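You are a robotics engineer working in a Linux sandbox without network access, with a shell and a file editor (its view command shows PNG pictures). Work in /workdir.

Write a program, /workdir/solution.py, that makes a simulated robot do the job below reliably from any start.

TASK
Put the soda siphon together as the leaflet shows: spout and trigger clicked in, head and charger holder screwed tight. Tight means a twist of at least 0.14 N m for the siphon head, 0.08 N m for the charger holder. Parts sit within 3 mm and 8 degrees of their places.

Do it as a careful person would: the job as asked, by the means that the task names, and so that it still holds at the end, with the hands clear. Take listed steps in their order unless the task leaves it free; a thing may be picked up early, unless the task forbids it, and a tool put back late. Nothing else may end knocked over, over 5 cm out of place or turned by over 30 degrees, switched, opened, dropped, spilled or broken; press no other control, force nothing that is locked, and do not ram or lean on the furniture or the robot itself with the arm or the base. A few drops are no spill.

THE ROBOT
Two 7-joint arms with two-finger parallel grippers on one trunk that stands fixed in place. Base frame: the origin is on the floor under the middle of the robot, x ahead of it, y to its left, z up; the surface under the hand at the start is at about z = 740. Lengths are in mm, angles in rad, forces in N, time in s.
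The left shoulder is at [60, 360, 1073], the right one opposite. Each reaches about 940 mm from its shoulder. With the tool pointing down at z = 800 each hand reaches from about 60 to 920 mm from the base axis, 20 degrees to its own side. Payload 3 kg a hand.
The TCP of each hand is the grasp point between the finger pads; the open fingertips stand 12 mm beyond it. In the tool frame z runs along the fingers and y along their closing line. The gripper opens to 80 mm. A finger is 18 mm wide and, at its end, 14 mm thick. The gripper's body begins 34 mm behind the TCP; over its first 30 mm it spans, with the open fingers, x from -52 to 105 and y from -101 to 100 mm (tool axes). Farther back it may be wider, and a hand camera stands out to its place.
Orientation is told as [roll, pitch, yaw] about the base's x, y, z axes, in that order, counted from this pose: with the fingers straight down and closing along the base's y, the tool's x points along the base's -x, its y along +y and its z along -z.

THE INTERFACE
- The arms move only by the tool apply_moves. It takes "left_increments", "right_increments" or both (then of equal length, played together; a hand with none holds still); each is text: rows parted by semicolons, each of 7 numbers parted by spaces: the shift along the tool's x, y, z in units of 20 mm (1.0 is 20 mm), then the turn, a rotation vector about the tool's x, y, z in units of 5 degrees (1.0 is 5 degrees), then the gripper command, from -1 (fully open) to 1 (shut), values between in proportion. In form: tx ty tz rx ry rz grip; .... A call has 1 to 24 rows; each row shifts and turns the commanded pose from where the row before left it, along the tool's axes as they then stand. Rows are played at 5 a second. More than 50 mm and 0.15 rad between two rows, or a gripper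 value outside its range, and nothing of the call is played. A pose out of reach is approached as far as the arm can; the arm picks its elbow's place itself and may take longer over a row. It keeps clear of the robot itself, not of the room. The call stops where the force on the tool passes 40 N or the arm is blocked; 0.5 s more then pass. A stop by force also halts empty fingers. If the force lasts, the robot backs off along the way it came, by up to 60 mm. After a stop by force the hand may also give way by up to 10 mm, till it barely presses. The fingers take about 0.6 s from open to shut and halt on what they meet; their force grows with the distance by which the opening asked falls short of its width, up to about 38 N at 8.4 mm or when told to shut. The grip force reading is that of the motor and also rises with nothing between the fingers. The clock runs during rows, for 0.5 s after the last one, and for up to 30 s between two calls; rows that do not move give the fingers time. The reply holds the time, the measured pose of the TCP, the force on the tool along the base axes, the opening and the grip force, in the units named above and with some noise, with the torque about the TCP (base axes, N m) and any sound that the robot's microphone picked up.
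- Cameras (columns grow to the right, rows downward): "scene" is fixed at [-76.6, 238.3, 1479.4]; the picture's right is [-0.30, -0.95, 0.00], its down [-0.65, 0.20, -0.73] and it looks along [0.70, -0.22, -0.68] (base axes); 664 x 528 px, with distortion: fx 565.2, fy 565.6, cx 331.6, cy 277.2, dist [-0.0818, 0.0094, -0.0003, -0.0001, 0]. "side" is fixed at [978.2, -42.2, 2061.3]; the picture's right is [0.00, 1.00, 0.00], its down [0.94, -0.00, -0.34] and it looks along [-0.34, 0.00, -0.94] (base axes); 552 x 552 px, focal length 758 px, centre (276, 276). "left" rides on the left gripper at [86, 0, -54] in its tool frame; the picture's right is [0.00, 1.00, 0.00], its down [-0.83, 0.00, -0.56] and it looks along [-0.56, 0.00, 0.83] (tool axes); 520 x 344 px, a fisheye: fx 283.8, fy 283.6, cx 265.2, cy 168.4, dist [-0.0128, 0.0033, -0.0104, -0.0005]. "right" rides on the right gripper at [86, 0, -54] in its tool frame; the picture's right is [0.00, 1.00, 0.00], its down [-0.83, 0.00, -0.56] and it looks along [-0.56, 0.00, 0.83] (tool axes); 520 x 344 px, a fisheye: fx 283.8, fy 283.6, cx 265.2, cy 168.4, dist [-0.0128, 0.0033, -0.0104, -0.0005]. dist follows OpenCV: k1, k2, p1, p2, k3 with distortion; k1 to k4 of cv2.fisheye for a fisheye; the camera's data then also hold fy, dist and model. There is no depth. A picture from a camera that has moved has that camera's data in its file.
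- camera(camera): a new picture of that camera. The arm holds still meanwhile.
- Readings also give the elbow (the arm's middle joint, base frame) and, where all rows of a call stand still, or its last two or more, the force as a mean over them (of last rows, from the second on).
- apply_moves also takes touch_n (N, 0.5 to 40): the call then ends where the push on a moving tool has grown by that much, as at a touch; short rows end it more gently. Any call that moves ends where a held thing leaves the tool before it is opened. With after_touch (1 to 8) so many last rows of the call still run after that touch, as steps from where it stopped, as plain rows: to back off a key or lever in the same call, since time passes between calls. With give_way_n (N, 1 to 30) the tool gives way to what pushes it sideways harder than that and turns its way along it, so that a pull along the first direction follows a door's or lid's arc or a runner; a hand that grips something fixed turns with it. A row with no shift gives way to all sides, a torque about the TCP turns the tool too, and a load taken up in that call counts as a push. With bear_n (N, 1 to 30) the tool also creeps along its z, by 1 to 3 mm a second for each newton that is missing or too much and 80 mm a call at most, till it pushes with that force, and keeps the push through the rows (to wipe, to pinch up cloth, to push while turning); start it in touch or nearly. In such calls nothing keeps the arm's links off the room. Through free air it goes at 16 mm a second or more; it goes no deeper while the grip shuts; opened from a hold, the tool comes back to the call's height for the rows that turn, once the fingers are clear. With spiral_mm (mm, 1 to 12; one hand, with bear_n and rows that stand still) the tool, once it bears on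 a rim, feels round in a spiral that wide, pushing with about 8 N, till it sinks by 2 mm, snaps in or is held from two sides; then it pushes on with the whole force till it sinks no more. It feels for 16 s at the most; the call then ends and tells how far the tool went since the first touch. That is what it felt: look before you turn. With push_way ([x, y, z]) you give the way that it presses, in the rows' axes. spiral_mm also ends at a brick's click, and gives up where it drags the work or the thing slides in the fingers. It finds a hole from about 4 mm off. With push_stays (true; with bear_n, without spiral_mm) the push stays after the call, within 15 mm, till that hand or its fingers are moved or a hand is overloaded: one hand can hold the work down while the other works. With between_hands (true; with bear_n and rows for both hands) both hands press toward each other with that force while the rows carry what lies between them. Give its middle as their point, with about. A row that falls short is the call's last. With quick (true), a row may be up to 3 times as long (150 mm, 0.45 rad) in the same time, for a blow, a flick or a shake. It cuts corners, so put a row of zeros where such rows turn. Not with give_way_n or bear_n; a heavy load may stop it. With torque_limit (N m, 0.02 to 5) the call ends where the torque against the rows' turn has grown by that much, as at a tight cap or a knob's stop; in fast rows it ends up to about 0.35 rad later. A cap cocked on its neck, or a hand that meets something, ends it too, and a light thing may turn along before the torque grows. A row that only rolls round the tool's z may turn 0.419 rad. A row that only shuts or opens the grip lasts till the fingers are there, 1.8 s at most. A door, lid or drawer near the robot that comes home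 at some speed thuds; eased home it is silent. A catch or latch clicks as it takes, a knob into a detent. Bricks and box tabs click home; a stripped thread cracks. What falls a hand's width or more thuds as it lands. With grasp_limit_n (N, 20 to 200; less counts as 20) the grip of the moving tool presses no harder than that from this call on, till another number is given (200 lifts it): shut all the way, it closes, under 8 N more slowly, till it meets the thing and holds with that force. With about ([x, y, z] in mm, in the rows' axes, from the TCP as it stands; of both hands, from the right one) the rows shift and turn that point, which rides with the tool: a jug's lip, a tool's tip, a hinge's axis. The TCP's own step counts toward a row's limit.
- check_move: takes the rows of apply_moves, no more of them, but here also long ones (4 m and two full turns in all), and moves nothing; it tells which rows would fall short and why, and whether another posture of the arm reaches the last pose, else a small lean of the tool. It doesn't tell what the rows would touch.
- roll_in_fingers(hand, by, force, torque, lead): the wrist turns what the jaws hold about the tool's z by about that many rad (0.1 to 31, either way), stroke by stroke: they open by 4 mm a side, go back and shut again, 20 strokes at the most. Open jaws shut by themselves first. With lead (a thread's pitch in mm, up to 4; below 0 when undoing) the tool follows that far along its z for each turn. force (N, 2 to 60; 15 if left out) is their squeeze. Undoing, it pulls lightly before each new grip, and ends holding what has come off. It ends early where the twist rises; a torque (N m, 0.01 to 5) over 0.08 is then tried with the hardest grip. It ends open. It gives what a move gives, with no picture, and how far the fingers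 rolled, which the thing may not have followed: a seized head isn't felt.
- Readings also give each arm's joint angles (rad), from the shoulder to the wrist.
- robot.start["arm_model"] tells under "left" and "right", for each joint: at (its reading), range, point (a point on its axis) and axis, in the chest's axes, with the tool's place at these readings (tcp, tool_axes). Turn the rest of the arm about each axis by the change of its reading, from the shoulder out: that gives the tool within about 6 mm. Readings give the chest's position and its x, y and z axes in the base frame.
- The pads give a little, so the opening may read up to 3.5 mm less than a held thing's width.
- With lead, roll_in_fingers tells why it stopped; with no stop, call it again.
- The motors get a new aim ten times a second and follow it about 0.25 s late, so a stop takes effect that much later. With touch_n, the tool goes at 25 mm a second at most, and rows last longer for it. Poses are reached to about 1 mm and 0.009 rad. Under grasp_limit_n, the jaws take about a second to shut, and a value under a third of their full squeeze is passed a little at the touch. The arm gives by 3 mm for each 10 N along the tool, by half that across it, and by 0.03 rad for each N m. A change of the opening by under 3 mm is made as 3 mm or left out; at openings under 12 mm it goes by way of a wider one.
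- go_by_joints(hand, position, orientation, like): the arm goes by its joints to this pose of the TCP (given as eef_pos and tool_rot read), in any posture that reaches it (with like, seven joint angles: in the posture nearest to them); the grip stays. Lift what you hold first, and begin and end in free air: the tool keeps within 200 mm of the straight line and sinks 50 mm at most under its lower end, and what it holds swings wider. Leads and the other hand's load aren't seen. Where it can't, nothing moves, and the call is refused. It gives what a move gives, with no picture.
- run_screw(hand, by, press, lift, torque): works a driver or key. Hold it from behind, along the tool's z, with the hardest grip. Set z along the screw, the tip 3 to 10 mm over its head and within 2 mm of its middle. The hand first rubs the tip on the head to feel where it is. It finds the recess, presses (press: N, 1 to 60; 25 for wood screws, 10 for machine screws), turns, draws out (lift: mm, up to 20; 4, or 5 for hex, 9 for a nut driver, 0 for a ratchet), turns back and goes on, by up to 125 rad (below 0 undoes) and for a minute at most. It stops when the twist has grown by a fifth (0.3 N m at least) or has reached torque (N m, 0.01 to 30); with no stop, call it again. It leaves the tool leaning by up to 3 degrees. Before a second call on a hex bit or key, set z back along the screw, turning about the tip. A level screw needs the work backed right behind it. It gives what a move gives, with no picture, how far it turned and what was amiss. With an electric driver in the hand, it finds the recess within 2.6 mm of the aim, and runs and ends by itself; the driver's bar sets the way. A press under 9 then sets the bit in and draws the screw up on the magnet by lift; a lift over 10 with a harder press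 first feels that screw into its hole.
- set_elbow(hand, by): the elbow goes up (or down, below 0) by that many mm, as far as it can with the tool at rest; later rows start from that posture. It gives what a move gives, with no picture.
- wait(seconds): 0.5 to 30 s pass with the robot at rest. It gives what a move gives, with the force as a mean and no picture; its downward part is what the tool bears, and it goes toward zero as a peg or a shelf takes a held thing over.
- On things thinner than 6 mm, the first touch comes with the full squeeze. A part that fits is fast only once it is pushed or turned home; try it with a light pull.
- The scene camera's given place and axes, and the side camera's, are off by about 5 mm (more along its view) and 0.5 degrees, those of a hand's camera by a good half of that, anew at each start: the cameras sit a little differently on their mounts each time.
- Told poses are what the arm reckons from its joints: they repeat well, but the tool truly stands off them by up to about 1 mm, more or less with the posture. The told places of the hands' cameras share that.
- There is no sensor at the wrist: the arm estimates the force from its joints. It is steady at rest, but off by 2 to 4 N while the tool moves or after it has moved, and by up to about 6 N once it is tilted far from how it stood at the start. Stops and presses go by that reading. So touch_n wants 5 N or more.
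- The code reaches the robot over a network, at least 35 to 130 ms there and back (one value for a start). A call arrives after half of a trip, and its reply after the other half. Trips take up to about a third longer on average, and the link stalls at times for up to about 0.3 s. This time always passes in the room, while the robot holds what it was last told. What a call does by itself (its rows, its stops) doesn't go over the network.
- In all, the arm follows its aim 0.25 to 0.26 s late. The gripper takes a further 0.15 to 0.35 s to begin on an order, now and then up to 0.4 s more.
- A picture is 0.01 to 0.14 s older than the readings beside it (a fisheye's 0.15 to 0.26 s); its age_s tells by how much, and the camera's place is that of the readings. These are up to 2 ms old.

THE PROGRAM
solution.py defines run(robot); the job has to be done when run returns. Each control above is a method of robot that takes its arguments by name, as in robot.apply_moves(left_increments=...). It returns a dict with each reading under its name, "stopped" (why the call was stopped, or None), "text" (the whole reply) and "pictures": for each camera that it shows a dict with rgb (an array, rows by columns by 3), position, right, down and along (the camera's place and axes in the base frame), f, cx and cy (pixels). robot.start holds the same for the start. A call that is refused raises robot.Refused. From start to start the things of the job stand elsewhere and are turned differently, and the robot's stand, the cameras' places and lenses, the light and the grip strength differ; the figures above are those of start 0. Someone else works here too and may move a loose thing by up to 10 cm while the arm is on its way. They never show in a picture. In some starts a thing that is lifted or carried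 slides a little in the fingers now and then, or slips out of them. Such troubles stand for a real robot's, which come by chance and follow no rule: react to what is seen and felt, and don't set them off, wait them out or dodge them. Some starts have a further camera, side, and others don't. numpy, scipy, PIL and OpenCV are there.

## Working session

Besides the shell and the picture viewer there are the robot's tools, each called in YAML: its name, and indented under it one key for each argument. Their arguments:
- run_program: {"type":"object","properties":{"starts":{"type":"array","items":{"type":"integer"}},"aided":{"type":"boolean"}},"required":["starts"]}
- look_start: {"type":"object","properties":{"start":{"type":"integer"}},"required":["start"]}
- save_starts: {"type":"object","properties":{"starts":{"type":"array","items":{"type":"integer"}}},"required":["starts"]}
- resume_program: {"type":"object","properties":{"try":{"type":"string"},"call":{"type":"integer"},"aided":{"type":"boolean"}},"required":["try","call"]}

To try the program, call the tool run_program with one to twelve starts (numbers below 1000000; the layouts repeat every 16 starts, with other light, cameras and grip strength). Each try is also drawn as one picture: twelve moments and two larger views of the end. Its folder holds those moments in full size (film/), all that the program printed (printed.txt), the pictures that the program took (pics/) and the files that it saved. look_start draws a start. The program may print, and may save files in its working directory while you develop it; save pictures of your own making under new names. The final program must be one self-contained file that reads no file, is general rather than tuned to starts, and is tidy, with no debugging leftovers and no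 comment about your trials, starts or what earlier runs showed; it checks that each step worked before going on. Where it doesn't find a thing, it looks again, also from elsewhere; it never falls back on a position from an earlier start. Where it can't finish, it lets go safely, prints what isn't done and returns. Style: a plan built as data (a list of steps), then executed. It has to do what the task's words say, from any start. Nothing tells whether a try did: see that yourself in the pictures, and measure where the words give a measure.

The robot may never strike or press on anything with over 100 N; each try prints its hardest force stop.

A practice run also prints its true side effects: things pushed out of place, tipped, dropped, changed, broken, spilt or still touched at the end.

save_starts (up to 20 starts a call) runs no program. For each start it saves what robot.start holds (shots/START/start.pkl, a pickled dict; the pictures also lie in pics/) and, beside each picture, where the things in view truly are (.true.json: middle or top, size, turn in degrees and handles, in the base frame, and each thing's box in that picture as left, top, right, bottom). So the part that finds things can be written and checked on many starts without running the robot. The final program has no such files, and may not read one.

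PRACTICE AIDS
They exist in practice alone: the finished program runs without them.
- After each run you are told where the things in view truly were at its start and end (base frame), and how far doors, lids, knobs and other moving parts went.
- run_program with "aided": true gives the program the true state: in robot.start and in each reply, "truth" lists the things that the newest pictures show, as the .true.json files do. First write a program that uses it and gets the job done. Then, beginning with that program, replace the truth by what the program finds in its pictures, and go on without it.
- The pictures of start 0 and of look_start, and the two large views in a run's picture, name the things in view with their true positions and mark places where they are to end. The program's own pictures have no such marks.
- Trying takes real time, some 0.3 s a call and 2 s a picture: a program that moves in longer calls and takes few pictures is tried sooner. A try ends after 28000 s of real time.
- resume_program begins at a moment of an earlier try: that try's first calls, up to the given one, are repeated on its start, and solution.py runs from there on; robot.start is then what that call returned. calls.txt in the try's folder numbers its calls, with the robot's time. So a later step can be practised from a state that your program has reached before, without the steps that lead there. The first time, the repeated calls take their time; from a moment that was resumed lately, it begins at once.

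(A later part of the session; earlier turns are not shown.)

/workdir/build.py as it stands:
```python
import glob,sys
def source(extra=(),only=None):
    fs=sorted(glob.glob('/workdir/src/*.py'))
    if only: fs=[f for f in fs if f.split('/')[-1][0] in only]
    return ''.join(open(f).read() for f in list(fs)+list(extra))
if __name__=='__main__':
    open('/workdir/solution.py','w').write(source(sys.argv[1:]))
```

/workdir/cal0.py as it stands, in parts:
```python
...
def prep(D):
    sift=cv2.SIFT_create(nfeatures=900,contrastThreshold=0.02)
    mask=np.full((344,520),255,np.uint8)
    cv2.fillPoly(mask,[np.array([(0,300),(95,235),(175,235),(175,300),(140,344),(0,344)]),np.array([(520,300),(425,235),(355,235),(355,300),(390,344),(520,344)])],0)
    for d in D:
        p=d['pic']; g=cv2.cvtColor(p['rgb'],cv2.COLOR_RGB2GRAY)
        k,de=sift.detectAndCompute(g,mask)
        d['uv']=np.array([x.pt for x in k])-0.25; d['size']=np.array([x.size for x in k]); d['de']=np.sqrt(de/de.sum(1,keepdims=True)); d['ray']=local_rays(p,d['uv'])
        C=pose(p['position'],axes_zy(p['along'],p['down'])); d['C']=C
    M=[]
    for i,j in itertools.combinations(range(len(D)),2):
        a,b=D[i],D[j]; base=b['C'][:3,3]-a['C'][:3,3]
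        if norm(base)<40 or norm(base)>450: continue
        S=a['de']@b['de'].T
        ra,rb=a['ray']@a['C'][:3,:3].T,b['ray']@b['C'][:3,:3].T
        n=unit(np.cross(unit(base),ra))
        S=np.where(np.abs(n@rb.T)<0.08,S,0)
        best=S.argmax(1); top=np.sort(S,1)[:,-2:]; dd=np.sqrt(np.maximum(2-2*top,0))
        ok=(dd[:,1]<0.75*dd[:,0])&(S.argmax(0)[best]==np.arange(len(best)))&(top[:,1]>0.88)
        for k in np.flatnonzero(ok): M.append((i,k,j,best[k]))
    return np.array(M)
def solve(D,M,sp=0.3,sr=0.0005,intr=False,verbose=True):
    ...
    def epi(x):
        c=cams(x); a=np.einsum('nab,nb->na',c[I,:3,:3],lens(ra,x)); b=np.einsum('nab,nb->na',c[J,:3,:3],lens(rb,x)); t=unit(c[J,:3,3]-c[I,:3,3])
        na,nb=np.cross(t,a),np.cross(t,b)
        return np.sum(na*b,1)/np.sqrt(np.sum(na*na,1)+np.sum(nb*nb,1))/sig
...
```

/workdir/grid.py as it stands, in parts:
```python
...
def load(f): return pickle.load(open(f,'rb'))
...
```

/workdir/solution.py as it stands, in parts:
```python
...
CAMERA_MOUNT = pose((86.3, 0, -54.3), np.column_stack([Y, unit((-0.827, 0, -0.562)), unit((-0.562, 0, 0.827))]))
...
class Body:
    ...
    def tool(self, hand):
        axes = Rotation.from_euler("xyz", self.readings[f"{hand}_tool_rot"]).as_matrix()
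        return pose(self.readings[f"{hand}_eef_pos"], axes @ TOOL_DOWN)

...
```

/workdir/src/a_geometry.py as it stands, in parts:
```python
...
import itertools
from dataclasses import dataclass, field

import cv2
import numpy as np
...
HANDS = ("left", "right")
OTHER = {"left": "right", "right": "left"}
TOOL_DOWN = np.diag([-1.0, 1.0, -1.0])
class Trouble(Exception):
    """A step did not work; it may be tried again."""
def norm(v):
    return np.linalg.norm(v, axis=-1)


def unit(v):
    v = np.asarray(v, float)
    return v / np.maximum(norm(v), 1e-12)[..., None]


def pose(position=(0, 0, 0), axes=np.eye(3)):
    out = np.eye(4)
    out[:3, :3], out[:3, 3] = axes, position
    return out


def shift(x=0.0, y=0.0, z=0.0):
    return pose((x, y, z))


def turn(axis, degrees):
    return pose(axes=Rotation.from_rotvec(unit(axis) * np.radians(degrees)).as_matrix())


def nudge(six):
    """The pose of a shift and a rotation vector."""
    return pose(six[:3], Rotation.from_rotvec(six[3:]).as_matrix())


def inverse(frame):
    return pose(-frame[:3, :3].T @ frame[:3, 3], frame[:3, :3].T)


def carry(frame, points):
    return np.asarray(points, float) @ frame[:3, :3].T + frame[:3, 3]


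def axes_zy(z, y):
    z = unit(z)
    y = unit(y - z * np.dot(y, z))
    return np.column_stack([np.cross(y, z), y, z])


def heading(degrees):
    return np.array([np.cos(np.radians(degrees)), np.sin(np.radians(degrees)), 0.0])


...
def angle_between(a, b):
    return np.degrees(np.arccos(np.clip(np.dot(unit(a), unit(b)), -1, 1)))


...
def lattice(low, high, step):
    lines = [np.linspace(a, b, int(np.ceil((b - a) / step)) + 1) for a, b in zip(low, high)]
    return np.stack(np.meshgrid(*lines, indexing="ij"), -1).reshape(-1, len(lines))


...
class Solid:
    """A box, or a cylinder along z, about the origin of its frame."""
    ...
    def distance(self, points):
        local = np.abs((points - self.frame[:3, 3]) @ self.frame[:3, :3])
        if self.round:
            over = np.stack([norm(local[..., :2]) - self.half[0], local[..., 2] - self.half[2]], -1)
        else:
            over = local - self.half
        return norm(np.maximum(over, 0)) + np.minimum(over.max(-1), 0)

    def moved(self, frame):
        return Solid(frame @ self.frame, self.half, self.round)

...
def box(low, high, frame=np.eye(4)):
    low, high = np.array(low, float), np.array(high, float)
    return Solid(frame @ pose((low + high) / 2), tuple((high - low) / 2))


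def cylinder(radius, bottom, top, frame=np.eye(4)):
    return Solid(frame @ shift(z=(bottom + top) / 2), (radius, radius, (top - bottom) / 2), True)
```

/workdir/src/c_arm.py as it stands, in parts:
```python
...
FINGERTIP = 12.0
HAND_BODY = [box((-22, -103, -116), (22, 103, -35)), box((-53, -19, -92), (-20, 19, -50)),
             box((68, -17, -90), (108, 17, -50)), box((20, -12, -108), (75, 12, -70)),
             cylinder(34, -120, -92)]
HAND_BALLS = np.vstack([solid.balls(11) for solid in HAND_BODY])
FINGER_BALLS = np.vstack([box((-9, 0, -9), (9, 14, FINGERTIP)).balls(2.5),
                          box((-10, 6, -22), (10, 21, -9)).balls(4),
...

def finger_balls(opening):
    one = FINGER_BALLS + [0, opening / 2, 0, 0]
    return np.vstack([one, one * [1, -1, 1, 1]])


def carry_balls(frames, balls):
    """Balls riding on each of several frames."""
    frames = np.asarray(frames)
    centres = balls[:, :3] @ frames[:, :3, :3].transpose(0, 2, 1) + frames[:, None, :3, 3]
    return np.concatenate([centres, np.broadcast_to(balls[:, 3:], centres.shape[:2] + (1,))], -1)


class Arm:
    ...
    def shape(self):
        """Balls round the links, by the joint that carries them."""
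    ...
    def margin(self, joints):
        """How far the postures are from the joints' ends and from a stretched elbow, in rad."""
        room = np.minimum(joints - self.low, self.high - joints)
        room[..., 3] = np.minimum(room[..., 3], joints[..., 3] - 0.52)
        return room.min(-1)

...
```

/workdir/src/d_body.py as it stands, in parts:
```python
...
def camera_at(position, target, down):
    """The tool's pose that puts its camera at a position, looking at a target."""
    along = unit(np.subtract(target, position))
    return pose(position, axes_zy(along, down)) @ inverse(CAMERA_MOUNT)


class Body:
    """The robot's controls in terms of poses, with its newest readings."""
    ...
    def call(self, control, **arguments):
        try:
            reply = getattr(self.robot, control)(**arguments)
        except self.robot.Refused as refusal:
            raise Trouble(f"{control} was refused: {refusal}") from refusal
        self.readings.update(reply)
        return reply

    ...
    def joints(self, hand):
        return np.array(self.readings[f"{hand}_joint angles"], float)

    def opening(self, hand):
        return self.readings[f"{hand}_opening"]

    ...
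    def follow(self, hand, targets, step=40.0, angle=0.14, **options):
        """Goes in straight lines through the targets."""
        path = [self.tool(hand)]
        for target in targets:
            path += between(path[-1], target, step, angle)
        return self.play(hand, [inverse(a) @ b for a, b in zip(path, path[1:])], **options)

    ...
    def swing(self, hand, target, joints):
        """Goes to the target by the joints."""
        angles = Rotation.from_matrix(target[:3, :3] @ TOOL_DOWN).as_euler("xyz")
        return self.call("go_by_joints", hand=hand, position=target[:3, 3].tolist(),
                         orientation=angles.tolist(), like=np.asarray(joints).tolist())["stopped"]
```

```bash
cd /workdir
python3 - <<'EOF'
s=open('/workdir/src/a_geometry.py').read()
s=s.replace('''    def moved(self, frame):
        return Solid(''','''    def hides(self, points, eye, shrink=0.5):
        """Whether it stands between each point and the eye."""
        start = (points - self.frame[:3, 3]) @ self.frame[:3, :3]
        way = (eye - points) @ self.frame[:3, :3]
        way = np.where(np.abs(way) < 1e-9, 1e-9, way)
        half = np.maximum(np.array(self.half) - shrink, 0.01)
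        a, b = (-half - start) / way, (half - start) / way
        enter, leave = np.minimum(a, b).max(1), np.maximum(a, b).min(1)
        if self.round:
            square = np.sum(way[:, :2] ** 2, 1)
            middle = -np.sum(start[:, :2] * way[:, :2], 1) / square
            spread = np.sqrt(np.maximum(middle ** 2 - (np.sum(start[:, :2] ** 2, 1) - half[0] ** 2) / square, 0))
            enter, leave = np.maximum(enter, middle - spread), np.minimum(leave, middle + spread)
        return (leave > np.maximum(enter, 0)) & (enter < 1)

    def moved(self, frame):
        return Solid(''')
s=s.replace('from dataclasses import dataclass, field\n','from dataclasses import dataclass, field\nfrom functools import cached_property\n')
open('/workdir/src/a_geometry.py','w').write(s)
EOF
cat > src/b_shapes.py <<'EOF'


# ---------------------------------------------------------------- shapes and the edges that they show

def spaced(length, spacing):
    count = max(1, int(round(length / spacing)))
    return (np.arange(count) + 0.5) / count


class Shape:
    """A rigid body of blocks and turned pieces."""

    def __init__(self, spacing=2.0):
        self.spacing = spacing
        self.hull = []
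        self.core = []
        self.creases = np.zeros((0, 4, 3))
        self.flanks = np.zeros((0, 9))

    def crease(self, frame, points, *directions):
        """Adds edge points, with the edge's direction and the normals of the faces on both sides."""
        rows = [carry(frame, points)] + [np.broadcast_to(d, np.shape(points)) @ frame[:3, :3].T for d in directions]
        self.creases = np.concatenate([self.creases, np.stack(rows, 1)])

    def block(self, low, high, frame=np.eye(4), solid=True):
        corners, axes = np.array([low, high], float), np.eye(3)
        for along, i, j in itertools.product(range(3), (0, 1), (0, 1)):
            length = high[along] - low[along]
            u, v = (along + 1) % 3, (along + 2) % 3
            if length > 0 and all(k or high[w] > low[w] for k, w in ((i, u), (j, v))):
                points = (np.outer(low[along] + length * spaced(length, self.spacing), axes[along])
                          + corners[i, u] * axes[u] + corners[j, v] * axes[v])
                faces = (axes[u] * (2 * i - 1), axes[v] * (2 * j - 1)) if solid else (Z, Z)
                self.crease(frame, points, axes[along], *faces)
        if solid:
            self.hull.append(box(low, high, frame))
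            self.core.append(self.hull[-1])
        return self

    def slot(self, middle, size):
        """The rim of a square hole in a top face."""
        half = np.array([size[0], size[1], 0]) / 2
        return self.block(middle - half, middle + half, solid=False)

    def ring(self, radius, z, frame=np.eye(4), faces=((0, 1), (0, 1))):
        angles = 2 * np.pi * spaced(2 * np.pi * radius, self.spacing)
        out = np.column_stack([np.cos(angles), np.sin(angles), 0 * angles])
        self.crease(frame, radius * out + z * Z, np.cross(Z, out), *[r * out + up * Z for r, up in faces])
        return self

    def turned(self, profile, frame=np.eye(4)):
        """A piece turned about z; its profile (radius, z) runs round the outside from bottom to top."""
        profile = np.array(profile, float)
        normals = unit(np.diff(profile, axis=0)[:, ::-1] * [1, -1])
        for corner, before, after in zip(profile[1:], normals, normals[1:]):
            self.ring(*corner, frame, (before, after))
        for a, b, normal in zip(profile, profile[1:], normals):
            if b[1] > a[1]:
                self.hull.append(cylinder(max(a[0], b[0]), a[1], b[1], frame))
                self.core.append(cylinder(min(a[0], b[0]), a[1], b[1], frame))
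                rows = [np.r_[carry(frame, z * Z), frame[:3, 2], r, normal]
                        for r, z in a + np.outer(spaced(norm(b - a), self.spacing), b - a)]
                self.flanks = np.vstack([self.flanks, rows])
        return self

    def edges(self, eye):
        """The edges seen from a point in the shape's frame: points, directions, and which are outlines."""
        points, along, one, other = self.creases.transpose(1, 0, 2)
        sight = unit(eye - points)
        facing = np.stack([np.sum(one * sight, 1), np.sum(other * sight, 1)])
        agree = np.sum(one * other, 1)
        outline = (facing.max(0) > 0) & (facing.min(0) <= 0)
        seen = outline | ((facing.min(0) > 0.15) & ((agree < 0.8) | (agree > 0.9999)))
        found = [(points[seen], along[seen], outline[seen])]
        centre, axis, (radius, out, up) = self.flanks[:, :3], self.flanks[:, 3:6], self.flanks[:, 6:].T
        height = np.sum((eye - centre) * axis, 1)
        flat = eye - centre - height[:, None] * axis
        cosine = (radius - up * height / out) / np.maximum(norm(flat), 1e-6)
        seen = np.abs(cosine) < 0.98
        for side in (-1, 1):
            sine = side * np.sqrt(np.maximum(1 - cosine ** 2, 0))
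            spoke = cosine[:, None] * unit(flat) + sine[:, None] * np.cross(axis, unit(flat))
            found.append(((centre + radius[:, None] * spoke)[seen], (out[:, None] * axis - up[:, None] * spoke)[seen],
                          seen[seen]))
        points, along, outline = (np.concatenate(column) for column in zip(*found))
        seen = np.ones(len(points), bool)
        for solid in self.core:
            seen &= ~solid.hides(points, eye)
        return points[seen], along[seen], outline[seen]

    @cached_property
    def balls(self):
        return np.vstack([solid.balls(8) for solid in self.hull])

    @cached_property
    def middle(self):
        return (self.creases[:, 0].min(0) + self.creases[:, 0].max(0)) / 2
EOF
cat > src/e_vision.py <<'EOF'


# ---------------------------------------------------------------- pictures

def sample(image, pixels):
    pixels = np.asarray(pixels, np.float32)
    flat = pixels.reshape(-1, 2)
    width = 1024
    padded = np.pad(flat, ((0, -len(flat) % width + width), (0, 0))).reshape(-1, width, 2)
    values = cv2.remap(image, padded, None, cv2.INTER_LINEAR, borderMode=cv2.BORDER_REPLICATE)
    return values.reshape(-1, *image.shape[2:])[:len(flat)].reshape(pixels.shape[:-1] + image.shape[2:])


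class View:
    """One picture of a hand's fisheye camera."""

    def __init__(self, picture, hand, tool, opening):
        self.hand, self.tool, self.opening = hand, tool, opening
        self.rgb = picture["rgb"]
        self.focal = np.array([picture["f"], picture.get("fy", picture["f"])])
        self.centre = np.array([picture["cx"], picture["cy"]])
        self.lens = np.r_[np.asarray(picture["dist"])[::-1], 1.0]
        self.frame = tool @ CAMERA_MOUNT

    @property
    def eye(self):
        return self.frame[:3, 3]

    def project(self, points):
        local = (points - self.eye) @ self.frame[:3, :3]
        angle = np.minimum(np.arctan2(norm(local[..., :2]), local[..., 2]), 1.3)
        return self.centre + self.focal * unit(local[..., :2]) * (angle * np.polyval(self.lens, angle ** 2))[..., None]

    def rays(self, pixels):
        """Directions in the camera's own axes."""
        flat = (pixels - self.centre) / self.focal
        angle = bent = norm(flat)
        for _ in range(8):
            angle = bent / np.polyval(self.lens, angle ** 2)
        return np.concatenate([unit(flat) * np.sin(angle)[..., None], np.cos(angle)[..., None]], -1)

    @cached_property
    def smooth(self):
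        return cv2.GaussianBlur(self.rgb.astype(np.float32), (0, 0), 0.6)

    @cached_property
    def free(self):
        """Where the picture shows something other than the hand itself."""
        height, width = self.rgb.shape[:2]
        pixels = lattice((0, 0), (width - 1, height - 1), 1).reshape(width, height, 2).transpose(1, 0, 2)
        mask = (norm((pixels - self.centre) / self.focal) < 1.02).astype(np.uint8)
        mask[:3] = mask[-3:] = mask[:, :3] = mask[:, -3:] = 0
        for solid in finger_solids(self.opening) + HAND_BODY[:1]:
            corners = carry(self.tool @ solid.frame, lattice(-np.array(solid.half), solid.half, 8))
            cv2.fillConvexPoly(mask, cv2.convexHull(np.round(self.project(corners)).astype(np.int32)), 0)
        return cv2.erode(mask, np.ones((5, 5), np.uint8)).astype(np.float32)

    def shows(self, points):
        return sample(self.free, self.project(points)) > 0.99

    def outline(self, shape, place, blockers=()):
        """The shape's edges in this picture: points in the shape's frame, pixels, normals, weights."""
        points, along, outer = shape.edges(carry(inverse(place), self.eye))
        world = carry(place, points)
        pixels = self.project(world)
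        run = self.project(carry(place, points + 0.1 * along)) - pixels
        scale = norm(run) * 10 * norm(world - self.eye) / self.focal[0]
        seen = (sample(self.free, pixels) > 0.99) & (scale > 0.25)
        for solid in blockers:
            seen &= ~solid.hides(world, self.eye)
        weights = np.minimum(scale, 1) * np.where(outer, 1.0, 0.6)
        return points[seen], pixels[seen], unit(run[seen, ::-1] * [1, -1]), weights[seen]

    def contrast(self, pixels, normals, offsets):
        """How sharply the colour changes across each edge, at offsets along its normal, from 0 to 1."""
        lines = pixels[:, None] + normals[:, None] * offsets[:, None]
        side = np.stack([normals[:, 1], -normals[:, 0]], 1)[:, None]
        ahead, behind = (sum(sample(self.smooth, lines + 0.7 * way * normals[:, None] + k * side) for k in (-1, 1)) / 2
                         for way in (1, -1))
        return norm(ahead - behind) / (norm(ahead + behind) / 2 + 60)


# ---------------------------------------------------------------- fitting a shape to pictures

@dataclass
class Fit:
    place: np.ndarray
    score: float
    seen: float = 0.0


def nearest_edges(view, pixels, normals, reach):
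    """For each edge point, the offset to the best edge close by, and how good that edge is."""
    offsets = np.arange(-np.ceil(2 * reach) - 1, np.ceil(2 * reach) + 1.1, 0.5)
    strength = view.contrast(pixels, normals, offsets)
    before, middle, after = strength[:, :-2], strength[:, 1:-1], strength[:, 2:]
    peaks = offsets[1:-1] + 0.25 * (after - before) / np.maximum(2 * middle - before - after, 1e-9)
    merit = np.where((middle >= before) & (middle > after), middle ** 2 / (middle ** 2 + 0.06 ** 2), 0)
    peaks = np.where(merit > 0, peaks, 0)
    best = (merit * middle ** 0.3 * np.exp(-0.5 * (peaks / reach) ** 2)).argmax(1)
    rows = np.arange(len(best))
    return peaks[rows, best], merit[rows, best]


def fit(shape, start, views, spread, reach=4.0, blockers=(), pivot=None):
    """Moves a shape until its edges lie on those of the pictures.

    spread says how far it may shift (mm) and turn (degrees), along the base's axes or those of pivot.
    """
    pivot = pose(carry(start, shape.middle)) if pivot is None else pivot
    scale = np.array(spread, float) * np.r_[np.ones(3), np.radians(np.ones(3))]
    rest = inverse(pivot) @ start

    def placed(amounts):
        return pivot @ nudge(amounts * scale) @ rest

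    amounts, score, total = np.zeros(6), 0.0, 0.0
    for width in np.r_[np.geomspace(max(reach, 1.0), 1.0, 5), 1.0, 1.0]:
        place = placed(amounts)
        tried = np.array([placed(amounts + 0.01 * axis) for axis in np.eye(6)])
        rows = []
        for view in views:
            points, pixels, normals, weights = view.outline(shape, place, blockers)
            if len(points) > 5:
                moved = view.project(points @ tried[:, :3, :3].transpose(0, 2, 1) + tried[:, None, :3, 3])
                slopes = np.sum((moved - pixels) * normals, -1).T / 0.01
                rows.append((slopes, *nearest_edges(view, pixels, normals, width), weights))
        if not rows:
            return Fit(start, 0.0)
        slopes, offsets, merit, weights = (np.concatenate(column) for column in zip(*rows))
        total = weights.sum()
        score = float(np.sum(weights * merit * np.exp(-0.5 * offsets ** 2)) / total)
        step = np.zeros(6)
        for _ in range(4):
            trust = weights * merit / (1 + ((offsets - slopes @ step) / (0.8 * width)) ** 2) ** 2 / width ** 2
            step = np.linalg.solve((slopes.T * trust) @ slopes + np.eye(6), (slopes.T * trust) @ offsets - amounts)
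        amounts = amounts + step
    return Fit(placed(amounts), score, total * shape.spacing)


# ---------------------------------------------------------------- calibration of the hand cameras

def match_views(views):
    """Pairs of rays that show the same spot: the two views' numbers, the two rays and their accuracy."""
    finder = cv2.SIFT_create(nfeatures=900, contrastThreshold=0.02)
    found = []
    for view in views:
        spots, marks = finder.detectAndCompute(cv2.cvtColor(view.rgb, cv2.COLOR_RGB2GRAY), view.free.astype(np.uint8))
        if len(spots) < 8:
            found.append(None)
            continue
        found.append((view.rays(np.array([spot.pt for spot in spots]) - 0.25),
                      np.sqrt(marks / marks.sum(1, keepdims=True)), np.array([spot.size for spot in spots])))
    pairs = []
    for i, j in itertools.combinations([k for k, item in enumerate(found) if item], 2):
        base = views[j].eye - views[i].eye
        if not 40 < norm(base) < 450:
            continue
        (rays_i, marks_i, size_i), (rays_j, marks_j, size_j) = found[i], found[j]
        planes = unit(np.cross(base, rays_i @ views[i].frame[:3, :3].T))
        alike = np.where(np.abs(planes @ views[j].frame[:3, :3] @ rays_j.T) < 0.08, marks_i @ marks_j.T, 0)
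        best = alike.argmax(1)
        second, first = np.sqrt(np.maximum(2 - 2 * np.sort(alike, 1)[:, -2:], 0)).T
        keep = np.flatnonzero((first < 0.75 * second) & (first < 0.49) & (alike.argmax(0)[best] == np.arange(len(best))))
        accuracy = (0.25 + 0.02 * (size_i[keep] + size_j[best[keep]])) / views[i].focal[0]
        pairs.append((np.full(len(keep), i), np.full(len(keep), j), rays_i[keep], rays_j[best[keep]], accuracy))
    if not pairs:
        raise Trouble("the pictures have nothing in common")
    return [np.concatenate(column) for column in zip(*pairs)]


def calibrate(views):
    """Finds how each camera sits on its hand and how far the two arms' readings disagree.

    Also gives the spots in space that the pictures agree on.
    """
    first, second, rays_a, rays_b, accuracy = match_views(views)
    side = np.array([HANDS.index(view.hand) for view in views])
    told = np.array([view.tool @ CAMERA_MOUNT for view in views])
    mount_spread = np.array([4, 4, 4, 0.008, 0.008, 0.008])
    view_spread = np.array([0.15, 0.15, 0.15, 0.0003, 0.0003, 0.0003])

    def mounts(values):
        return np.array([nudge(six * mount_spread) for six in values[:12].reshape(2, 6)])

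    def sight_lines(values):
        frames, own = told @ mounts(values)[side], values[15:].reshape(-1, 6) * view_spread
        eyes = frames[:, :3, 3] + np.outer(side - 0.5, values[12:15]) + own[:, :3]
        axes = Rotation.from_rotvec(own[:, 3:]).as_matrix() @ frames[:, :3, :3]
        return (eyes[first], np.einsum("nab,nb->na", axes[first], rays_a),
                eyes[second], np.einsum("nab,nb->na", axes[second], rays_b))

    def misses(values):
        eye_a, a, eye_b, b = sight_lines(values)
        base = unit(eye_b - eye_a)
        across_a, across_b = np.cross(base, a), np.cross(base, b)
        return np.sum(across_a * b, 1) / np.hypot(norm(across_a), norm(across_b)) / accuracy

    values = np.zeros(15 + 6 * len(views))
    for index, width in enumerate((20, 8, 4, 2, 1.5, 1.5, 1.5, 1.5)):
        miss = misses(values)
        if index in (0, 3):
            slopes = np.column_stack([(misses(values + 1e-3 * axis) - miss) / 1e-3 for axis in np.eye(len(values))])
        weighted = slopes.T / (1 + (miss / width) ** 2) ** 2 / 3
        values -= np.linalg.solve(weighted @ slopes + np.eye(len(values)), weighted @ miss + values)
    eye_a, a, eye_b, b = sight_lines(values)
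    normal = np.cross(a, b)
    depth = np.sum(np.cross(eye_b - eye_a, b) * normal, 1) / np.maximum(norm(normal) ** 2, 1e-9)
    good = (np.abs(misses(values)) < 2) & (norm(normal) > 0.2) & (depth > 80)
    return (dict(zip(HANDS, CAMERA_MOUNT @ mounts(values))), dict(zip(HANDS, np.outer((-0.5, 0.5), values[12:15]))),
            (eye_a + depth[:, None] * a)[good])
EOF
python3 - <<'EOF'
s=open('/workdir/src/c_arm.py').read()
a=s.index('FINGER_BALLS = '); b=s.index('def finger_balls')
s=s[:a]+'''FINGER = [box((-9, 0, -9), (9, 14, FINGERTIP)), box((-10, 6, -22), (10, 21, -9)), box((-11, 12, -37), (11, 27, -20))]
FINGER_BALLS = np.vstack([solid.balls(radius) for solid, radius in zip(FINGER, (2.5, 4, 5))])


def finger_solids(opening):
    return [solid.moved(turn(Z, side) @ shift(y=opening / 2)) for side in (0, 180) for solid in FINGER]


'''+s[b:]
open('/workdir/src/c_arm.py','w').write(s)
EOF
cat > dev.py <<'EOF'
import build,pickle,time,sys,glob,json
exec(build.source(only=getattr(sys,'ONLY',None)))
np.set_printoptions(precision=2,suppress=True,linewidth=200)
def mkviews(D):
    off={h:np.mean([d['pic']['position']-(pose(d['tool'][:3,3],axes_zy(d['pic']['along'],d['pic']['down'])@CAMERA_MOUNT[:3,:3].T)@CAMERA_MOUNT)[:3,3] for d in D if d['hand']==h],0) for h in HANDS}
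    V=[]
    for d in D:
        p=d['pic']; T=pose(p['position']-off[d['hand']],axes_zy(p['along'],p['down']))@inverse(CAMERA_MOUNT)
        v=View(p,d['hand'],T,d.get('opening',80)); v.tag=d['tag']; v.truth=d.get('truth'); V.append(v)
    return V
def apply_cal(V,mounts,offs):
    for v in V:
        v.tool=pose(offs[v.hand])@v.tool; v.frame=v.tool@mounts[v.hand]; v.__dict__.pop('free',None)
def draw(view,shape,place,half=60,scale=4,blockers=(),centre=None,text=''):
    pts,px,n,w=view.outline(shape,place,blockers)
    c=view.project(carry(place,shape.middle) if centre is None else centre); x0,y0=np.round(c).astype(int)-half
    im=cv2.warpAffine(view.rgb[:,:,::-1],np.array([[scale,0,-(x0-0.5)*scale-0.5],[0,scale,-(y0-0.5)*scale-0.5]],float),(int(2*half*scale),int(2*half*scale)),flags=cv2.INTER_CUBIC)
    for p in px:
        q=(p-[x0-0.5,y0-0.5])*scale-0.5; cv2.circle(im,(int(round(q[0])),int(round(q[1]))),1,(0,255,0),-1)
    cv2.putText(im,text,(3,13),0,0.45,(0,255,255),1)
    return im
def sheet(ims,out,cols):
    ims=list(ims)
    while len(ims)%cols: ims.append(ims[0]*0)
    cv2.imwrite(out,np.vstack([np.hstack(ims[i:i+cols]) for i in range(0,len(ims),cols)]))
EOF
python3 - <<'EOF'
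from dev import *
ims=[]
for s in (0,2,3,12):
    V=mkviews(pickle.load(open(f'runs/006_start{s}/data.pkl','rb')))
    t=time.time(); m,o,P=calibrate(V); print(time.time()-t,len(P),[ (m[h][:3,3]-CAMERA_MOUNT[:3,3]) for h in HANDS],o['right']*2)
    apply_cal(V,m,o)
    F=Shape(1.5).block((-9,40,-9),(9,54,12)).block((-9,-54,-9),(9,-40,12))
    for h in HANDS:
        vs=[v for v in V if v.hand==h]
        v=vs[0]; v.rgb=np.mean([u.rgb for u in vs],0).clip(0,170).__mul__(1.5).astype(np.uint8); v.__dict__['free']=np.ones((344,520),np.float32)
        for sy in (-1,1): ims.append(draw(v,F,v.tool,40,5.5,centre=carry(v.tool,(0,sy*47,0)),text=f'{s} {h}'))
sheet(ims,'v/a.png',4)
EOF
```

```text
Traceback (most recent call last):
  File "<stdin>", line 5, in <module>
  File "<string>", line 620, in calibrate
  File "<string>", line 591, in match_views
  File "<string>", line 498, in free
cv2.error: OpenCV(4.12.0) :-1: error: (-5:Bad argument) in function 'fillConvexPoly'
> Overload resolution failed:
>  - Layout of the output array img is incompatible with cv::Mat
>  - Expected Ptr<cv::UMat> for argument 'img'
```

View /workdir/v/a.png

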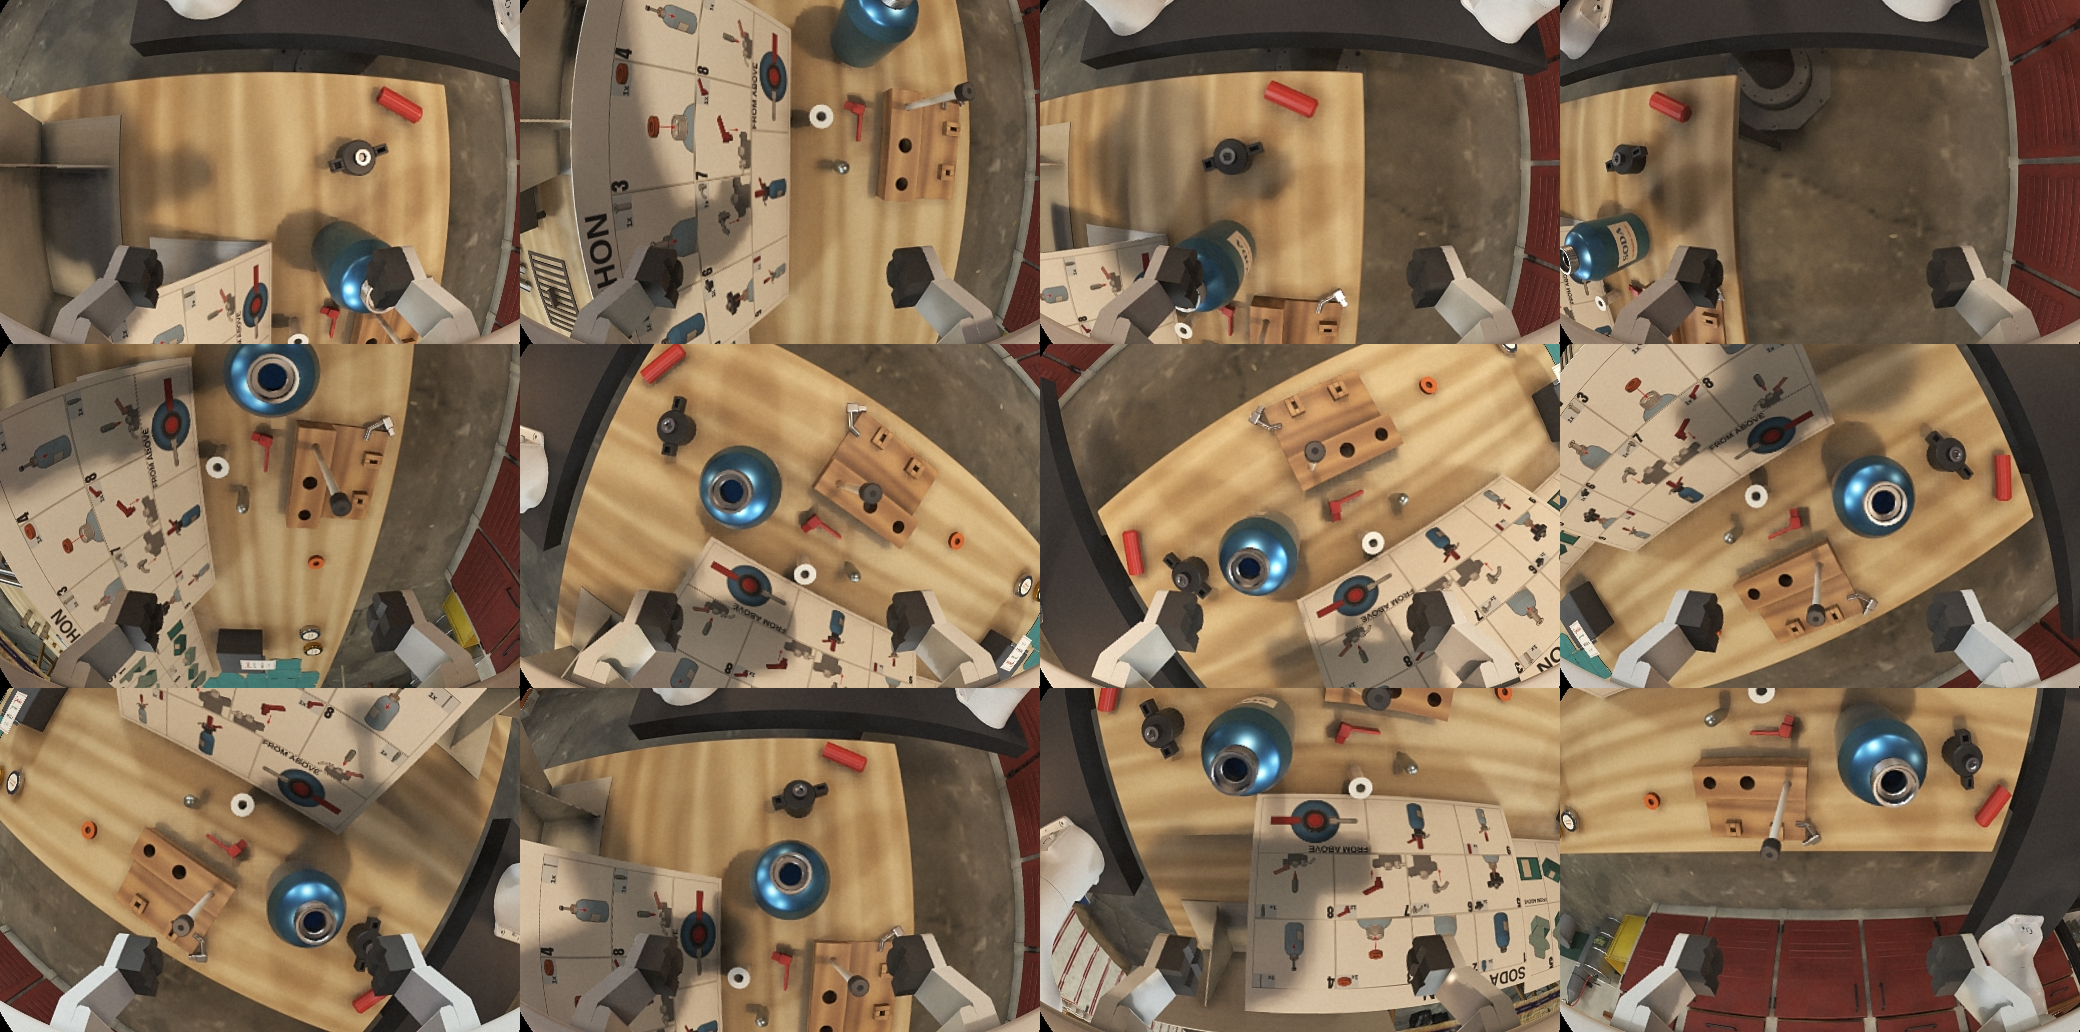

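```bash
cd /workdir; rm -f v/a.png v/b.png; python3 - <<'EOF'
s=open('/workdir/src/e_vision.py').read()
s=s.replace("pixels = lattice((0, 0), (width - 1, height - 1), 1).reshape(width, height, 2).transpose(1, 0, 2)","pixels = np.dstack(np.meshgrid(np.arange(width), np.arange(height)))")
open('/workdir/src/e_vision.py','w').write(s)
EOF
python3 - <<'EOF'
from dev import *
ims=[]
for s in (0,2,3,12):
    V=mkviews(pickle.load(open(f'runs/006_start{s}/data.pkl','rb')))
    t=time.time(); m,o,P=calibrate(V); print(time.time()-t,len(P),[ (m[h][:3,3]-CAMERA_MOUNT[:3,3]) for h in HANDS],o['right']*2)
    apply_cal(V,m,o)
    F=Shape(1.5).block((-9,40,-9),(9,54,12)).block((-9,-54,-9),(9,-40,12))
    for h in HANDS:
        vs=[v for v in V if v.hand==h]
        v=vs[0]; v.rgb=np.mean([u.rgb for u in vs],0).clip(0,170).__mul__(1.5).astype(np.uint8); v.__dict__['free']=np.ones((344,520),np.float32)
        for sy in (-1,1): ims.append(draw(v,F,v.tool,40,4.5,centre=carry(v.tool,(0,sy*47,0)),text=f'{s} {h}'))
sheet(ims[:8],'v/fing.png',4)
EOF
```

```text
2.5603175163269043 3038 [array([2.51, 1.05, 4.36]), array([-0.13, -0.13,  1.81])] [-0.62  1.54  1.02]
1.7088301181793213 2582 [array([-0.9 , -0.94, -0.96]), array([-1.44,  1.26, -0.52])] [ 0.34  0.32 -0.01]
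3.0018844604492188 3523 [array([-4.15,  1.51,  4.68]), array([-3.01,  0.48,  3.58])] [-0.14 -0.2   0.39]
2.332930564880371 2708 [array([-2.58, -3.79,  2.35]), array([-4.11, -0.04,  2.19])] [-0.13  0.08 -0.29]
```

View /workdir/v/fing.png

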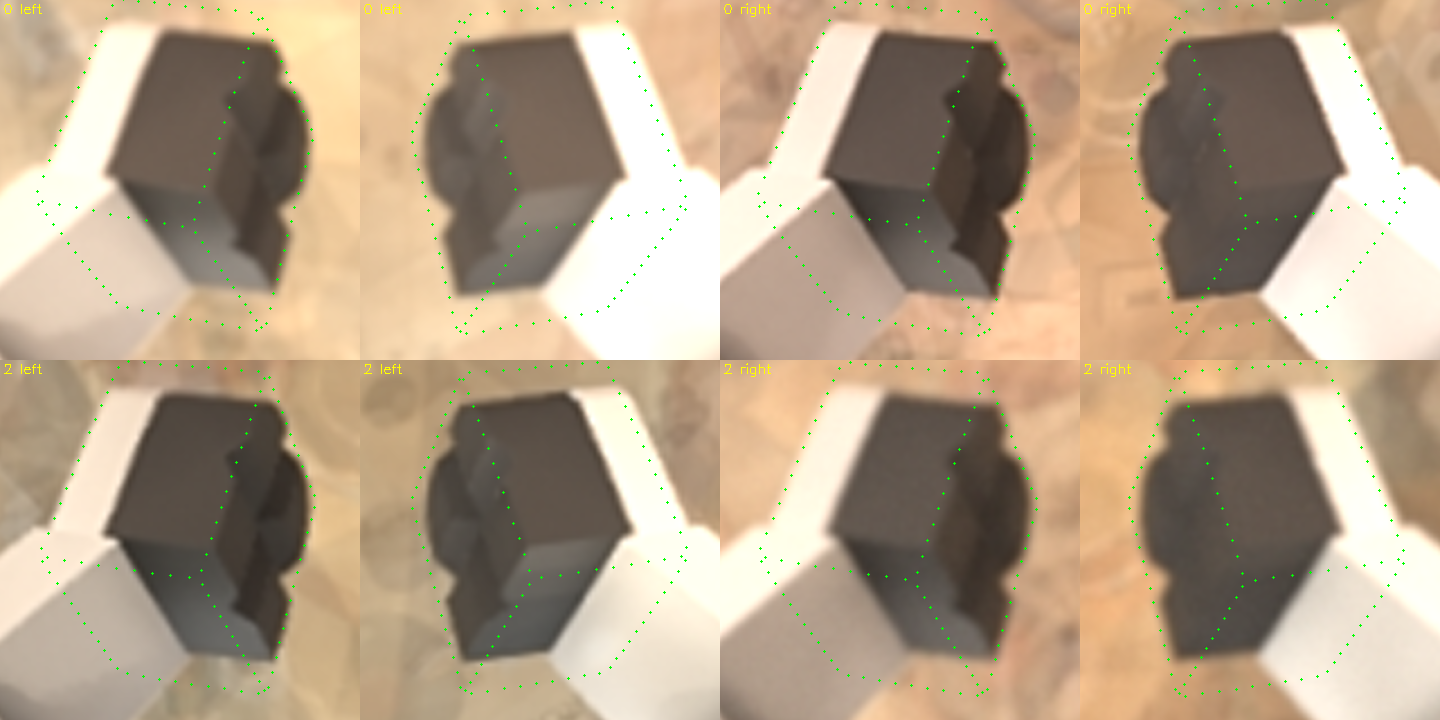

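```bash
cd /workdir; cat > shapes0.py <<'EOF'
def bottle_shape(p):
    return Shape(3).turned([(0,0),(p['r'],0),(p['r'],p['z1']),(p['r2'],p['z2']),(p['r3'],p['z3']),(p['rn'],p['z4']),(p['rn'],180),(p['rc'],180),(p['rc'],180-p['dc'])])
def sleeve_shape(p):
    return Shape(1.5).turned([(0,0),(p['r'],0),(p['r'],63-p['t']),(p['R'],63-p['t']),(p['R'],63),(p['h'],63),(p['h'],50)])
def seal_shape(p):
    return Shape(1.5).turned([(0,0),(p['R'],0),(p['R'],p['t']),(p['h'],p['t']),(p['h'],0)])
def tube_shape(p):
    return Shape(2).turned([(0,0),(p['r'],0),(p['r'],182-p['t']),(p['R'],182-p['t']),(p['R'],182),(p['h'],182),(p['h'],170)])
def charger_shape(p):
    R=p['R']
    return Shape(1.5).turned([(0,0),(p['r'],0),(p['r'],p['z1']),(R,p['z2'])]+[(R*np.cos(a),65-p['c']+p['c']*np.sin(a)) for a in np.radians([0,18,36,54,72])]+[(0,65)])
def holder_shape(p):
    return Shape(2).turned([(p['h'],10),(p['h'],0),(p['R'],0),(p['R'],p['z1']),(p['r'],p['L']),(0,p['L'])])
def head_shape(p):
    s=Shape(1.5).turned([(0,0),(p['R0'],0),(p['R'],p['z0']),(p['R'],p['z1']),(p['r2'],p['z2']),(p['rb'],p['z2']+.01),(p['rb'],p['H']),(p['rh'],p['H']),(p['rh']-1.7,p['H']-2)])
    s.block((-p['ws'],24.5,p['zb']),(p['ws'],p['ls'],p['zt'])).slot(np.array([0,p['cs'],p['zt']]),(p['sx'],p['sy']))
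    s.block((-p['wt'],-p['lt'],p['zb']),(p['wt'],-24.5,p['zt'])).slot(np.array([0,-p['ct'],p['zt']]),(p['tx'],p['ty']))
    return s
def spout_shape(p):
    s=Shape(1.2).block((-p['w'],-p['d'],0),(p['w'],p['d'],p['h'])).block((-p['tx'],-p['ty'],-p['tl']),(p['tx'],p['ty'],0))
    a=shift(0,p['d'],p['z0'])@turn(X,-90+p['a1']); s.turned([(p['r'],0),(p['r'],p['l1'])],a)
    b=a@shift(z=p['l1'])@turn(X,-p['a2']); s.turned([(p['r'],0),(p['r'],p['l2']),(0,p['l2'])],b)
    return s
def trigger_shape(p):
    s=Shape(1.2).block((-p['w'],-p['d'],0),(p['w'],p['d'],p['h'])).block((-p['tx'],-p['ty'],-p['tl']),(p['tx'],p['ty'],0))
    s.block((-p['lw'],0,-p['lt']),(p['lw'],p['l'],p['lt']),shift(0,p['d'],p['z0'])@turn(X,p['a']))
    return s
def block_shape(p):
    s=Shape(4).block((-80,-70,0),(80,70,8)).block((-80,p['y0'],8),(80,70,40))
    for x,r in ((p['x1'],p['r1']),(p['x2'],p['r2']),(p['x3'],p['r3'])): s.ring(r,40,shift(x,p['yh']))
    for x,w,d in ((p['xa'],p['wa'],p['da']),(p['xb'],p['wb'],p['db'])): s.block((x-w,p['ys']-d,8),(x+w,p['ys']+d,p['zs']))
    return s
PAR={'bottle':dict(r=45,z1=125,r2=40,z2=143,r3=30,z3=155,rn=19,z4=162,rc=15.5,dc=12),
'sleeve':dict(r=9,t=3,R=15,h=6),'seal':dict(R=15,t=9,h=5.7),'tube':dict(r=4,t=12,R=9,h=2.5),
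'charger':dict(r=4,z1=11,z2=20,R=9,c=9),'holder':dict(h=11.5,R=15,z1=70,r=10.5,L=75),
'head':dict(R0=24,z0=34,R=25,z1=37,r2=12,z2=42,rb=11,H=56,rh=6.2,ws=7.8,ls=42.5,zb=20,zt=36,cs=34.5,sx=8.6,sy=8.6,wt=6.3,lt=44.5,ct=34.5,tx=5.6,ty=11.6),
'spout':dict(w=7,d=7,h=14,tx=4,ty=4,tl=11,z0=8,a1=0,r=4,l1=24,a2=45,l2=22),
'trigger':dict(w=8,d=7,h=16,tx=2.5,ty=5.5,tl=11,lw=7,lt=2,l=41,z0=12,a=18),
'block':dict(y0=22,x1=55,r1=5,x2=-3,r2=10,x3=-55,r3=10,yh=45,xa=-42,wa=11,da=11,xb=33,wb=10,db=13,ys=-42,zs=20)}
def SH(n,p=None): return globals()[n+'_shape'](p or PAR[n])
NAMES={'siphon bottle':'bottle','white filler sleeve':'sleeve','orange seal':'seal','dip tube':'tube','soda charger':'charger','siphon head':'head','steel spout':'spout','red trigger':'trigger','charger holder':'holder','drying block':'block'}
def truth_solids(things):
    out=[]
    for t in things:
        c=np.array(t['centre']); s=np.array(t['size'])/2; F=pose(c)@turn(Z,t['yaw']); n=NAMES.get(t['name'],t['name'])
        if n=='leaflet':
            a=np.degrees(np.arctan2(265,150))
            out+= [(n,box((-210,0,-3),(210,305,3),F@shift(0,-96,-133)@turn(X,a))),(n,box((-210,55,-133),(210,97,133),F))]
        elif t['tilt']>30: out.append((n,cylinder(s.max()+3,-7,15 if n=='holder' else 9,pose(c))))
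        elif n=='block': out+=[(n,box((-80,-70,-20),(80,70,0),F)),(n,box((-80,20,-20),(80,70,20),F))]
        elif n=='head': out.append((n,box(-s,s,F)))
        else: out.append((n,cylinder(s[0],-s[2],s[2],F)))
    return out
EOF
cat > t3.py <<'EOF'

import pickle
def run(robot):
    b=Body(robot); data=[]; seen={}
    def note(tr):
        for t in tr or []: seen[(t['name'],t['yaw'] if t['name']=='leaflet' else 0)]=t
    note(robot.start['truth'])
    def go(h,T,J=None):
        if J is None:
            J,ok=b.arms[h].solve([T]); J=J[0]
            if not ok[0]: return False
        try: st=b.swing(h,T,J)
        except Trouble as e: print(e); return False
        if st: print('stopped',st)
        return True
    def pic(h,tag):
        b.call('wait',seconds=0.5)
        r=robot.camera(camera=h); note(r.get('truth')); data.append(dict(hand=h,tag=tag,pic=r['pictures'][h],tool=b.tool(h),joints=b.joints(h),opening=b.opening(h),truth=list(seen.values())))
    park={'left':pose([300,520,1250],TOOL_DOWN),'right':pose([300,-520,1250],TOOL_DOWN)}
    T={t['name']:t for t in robot.start['truth']}
    c=np.mean([T[n]['centre'] for n in T if n not in('leaflet',) and 'alfa' not in n],axis=0)
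    for h in HANDS:
        go(OTHER[h],park[OTHER[h]])
        base=np.array([min(c[0],560),c[1]*0.5+(60 if h=='left' else -60),1080])
        for d,yaw,tilt in ((0,0,0),(0,-60,-25),(0,-120,-30),(80,180,-30),(0,60,-25),(0,120,-30),(-100,0,-45),(0,-90,5),(0,90,5),(150,180,-34),(-150,180,-34)):
            P=pose(base+[d,0,0])@turn(Z,yaw)@turn(Y,-tilt)@pose(axes=TOOL_DOWN)
            if go(h,P): pic(h,'cal')
    sol=[s for n,s in truth_solids(seen.values())]+[box((-2000,-2000,600),(2000,2000,740))]
    HB=np.vstack([HAND_BALLS,finger_balls(80)])
    cur=None
    for t in sorted(seen.values(),key=lambda t:t['centre'][1]):
        n=NAMES.get(t['name'])
        if not n: continue
        tgt=np.array(t['centre'],float)+[0,0,{'bottle':60,'tube':70}.get(n,0)]
        h='left' if tgt[1]>-20 else 'right'
        if h!=cur: go(OTHER[h],park[OTHER[h]]); cur=h
        A=b.arms[h]; C=[]
        for dist in ((125,150,180) if n!='block' else (200,240)):
            for el in (88,70,55,40):
                for az in range(0,360,30):
                    al=heading(az)*np.cos(np.radians(el))-Z*np.sin(np.radians(el))
                    C.append((dist,al,camera_at(tgt-al*dist,tgt,heading(az)+Z*0.01)))
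        J,ok=A.solve([c[2] for c in C]); good=[]
        for k in np.flatnonzero(ok&(A.margin(J)>0.1)):
            P=np.array([shift(z=u)@C[k][2] for u in (0,40,80,120,160,200)])
            B=np.vstack([carry_balls(P,HB).reshape(-1,4),A.balls(J[k])[0]])
            if min((s.distance(B[:,:3])-B[:,3]).min() for s in sol)>14 and A.solve([shift(z=max(0,1070-P[0][2,3]))@P[0]],J[k])[1][0]: good.append(k)
        chosen=[]
        for i in range(5):
            if not good: break
            k=max(good,key=lambda k:min([angle_between(C[k][1],C[j][1]) for j in chosen]+[45])-C[k][0]*0.2+(-C[k][1][2]*30 if not chosen else 0)); good.remove(k); chosen.append(k)
            up=shift(z=max(0,1070-C[k][2][2,3]))@C[k][2]
            if go(h,up,A.solve([up],J[k])[0][0]):
                st=b.follow(h,[C[k][2]])
                if st: print(st)
                pic(h,n); b.follow(h,[up])
    pickle.dump(data,open('data.pkl','wb'))
EOF
python3 build.py shapes0.py t3.py
```

```text
(no output)
```

run_program:
  starts: [4,11]
  aided: true

```text
start 4: the program ran to its end; ended at 492 s after 308 calls; force stops 0; side effects: none; picture: runs/007_start4/film.png
truly, at the start (base frame, mm): siphon bottle middle [413.0, -42.0, 830.0], turned -35.0 degrees; white filler sleeve middle [516.0, 91.0, 771.0], turned 86.0 degrees; orange seal middle [299.0, 49.0, 744.0], turned 80.0 degrees; dip tube middle [609.0, 35.0, 839.0], turned 178.0 degrees; soda charger middle [815.0, 106.0, 772.0], turned 34.0 degrees; siphon head middle [406.0, 98.0, 768.0], turned 180.0 degrees; steel spout middle [571.0, 134.0, 746.0], turned 84.0 degrees; red trigger middle [654.0, -41.0, 747.0], turned 61.0 degrees; charger holder middle [252.0, 120.0, 755.0], turned 22.0 degrees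; leaflet middle [716.0, -207.0, 873.0], turned -177.0 degrees; leaflet middle [500.0, -441.0, 873.0], turned 0.0 degrees; drying block middle [666.0, 78.0, 760.0], turned 178.0 degrees
truly, at the end (base frame, mm): siphon bottle middle [413.0, -42.0, 830.0], turned -35.0 degrees; white filler sleeve middle [516.0, 91.0, 771.0], turned 86.0 degrees; orange seal middle [299.0, 49.0, 744.0], turned 80.0 degrees; dip tube middle [609.0, 35.0, 839.0], turned 178.0 degrees; soda charger middle [815.0, 106.0, 772.0], turned 34.0 degrees; siphon head middle [406.0, 98.0, 768.0], turned 180.0 degrees; steel spout middle [571.0, 134.0, 746.0], turned 84.0 degrees; red trigger middle [654.0, -41.0, 747.0], turned 61.0 degrees; charger holder middle [252.0, 120.0, 755.0], turned 22.0 degrees; drying block middle [666.0, 78.0, 760.0], turned 178.0 degrees

start 11: the program ran to its end; ended at 512 s after 308 calls; force stops 0; side effects: none; picture: runs/007_start11/film.png
truly, at the start (base frame, mm): siphon bottle middle [449.0, -24.0, 830.0], turned 17.0 degrees; white filler sleeve middle [809.0, -21.0, 771.0], turned -93.0 degrees; orange seal middle [319.0, -11.0, 744.0], turned 53.0 degrees; dip tube middle [635.0, 0.0, 839.0], turned 180.0 degrees; soda charger middle [611.0, -86.0, 772.0], turned 3.0 degrees; siphon head middle [415.0, 99.0, 768.0], turned -70.0 degrees; steel spout middle [830.0, 53.0, 746.0], turned 16.0 degrees; red trigger middle [722.0, -93.0, 747.0], turned 176.0 degrees; charger holder middle [521.0, 104.0, 755.0], turned 7.0 degrees; leaflet middle [691.0, -250.0, 873.0], turned -180.0 degrees; leaflet middle [500.0, -491.0, 873.0], turned 0.0 degrees
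truly, at the end (base frame, mm): siphon bottle middle [449.0, -24.0, 830.0], turned 17.0 degrees; white filler sleeve middle [809.0, -21.0, 771.0], turned -93.0 degrees; orange seal middle [319.0, -11.0, 744.0], turned 53.0 degrees; dip tube middle [635.0, 0.0, 839.0], turned 180.0 degrees; soda charger middle [611.0, -86.0, 772.0], turned 3.0 degrees; siphon head middle [415.0, 99.0, 768.0], turned -70.0 degrees; steel spout middle [830.0, 53.0, 746.0], turned 16.0 degrees; red trigger middle [722.0, -93.0, 747.0], turned 176.0 degrees; charger holder middle [521.0, 104.0, 755.0], turned 7.0 degrees; drying block middle [690.0, 45.0, 760.0], turned 180.0 degrees
```

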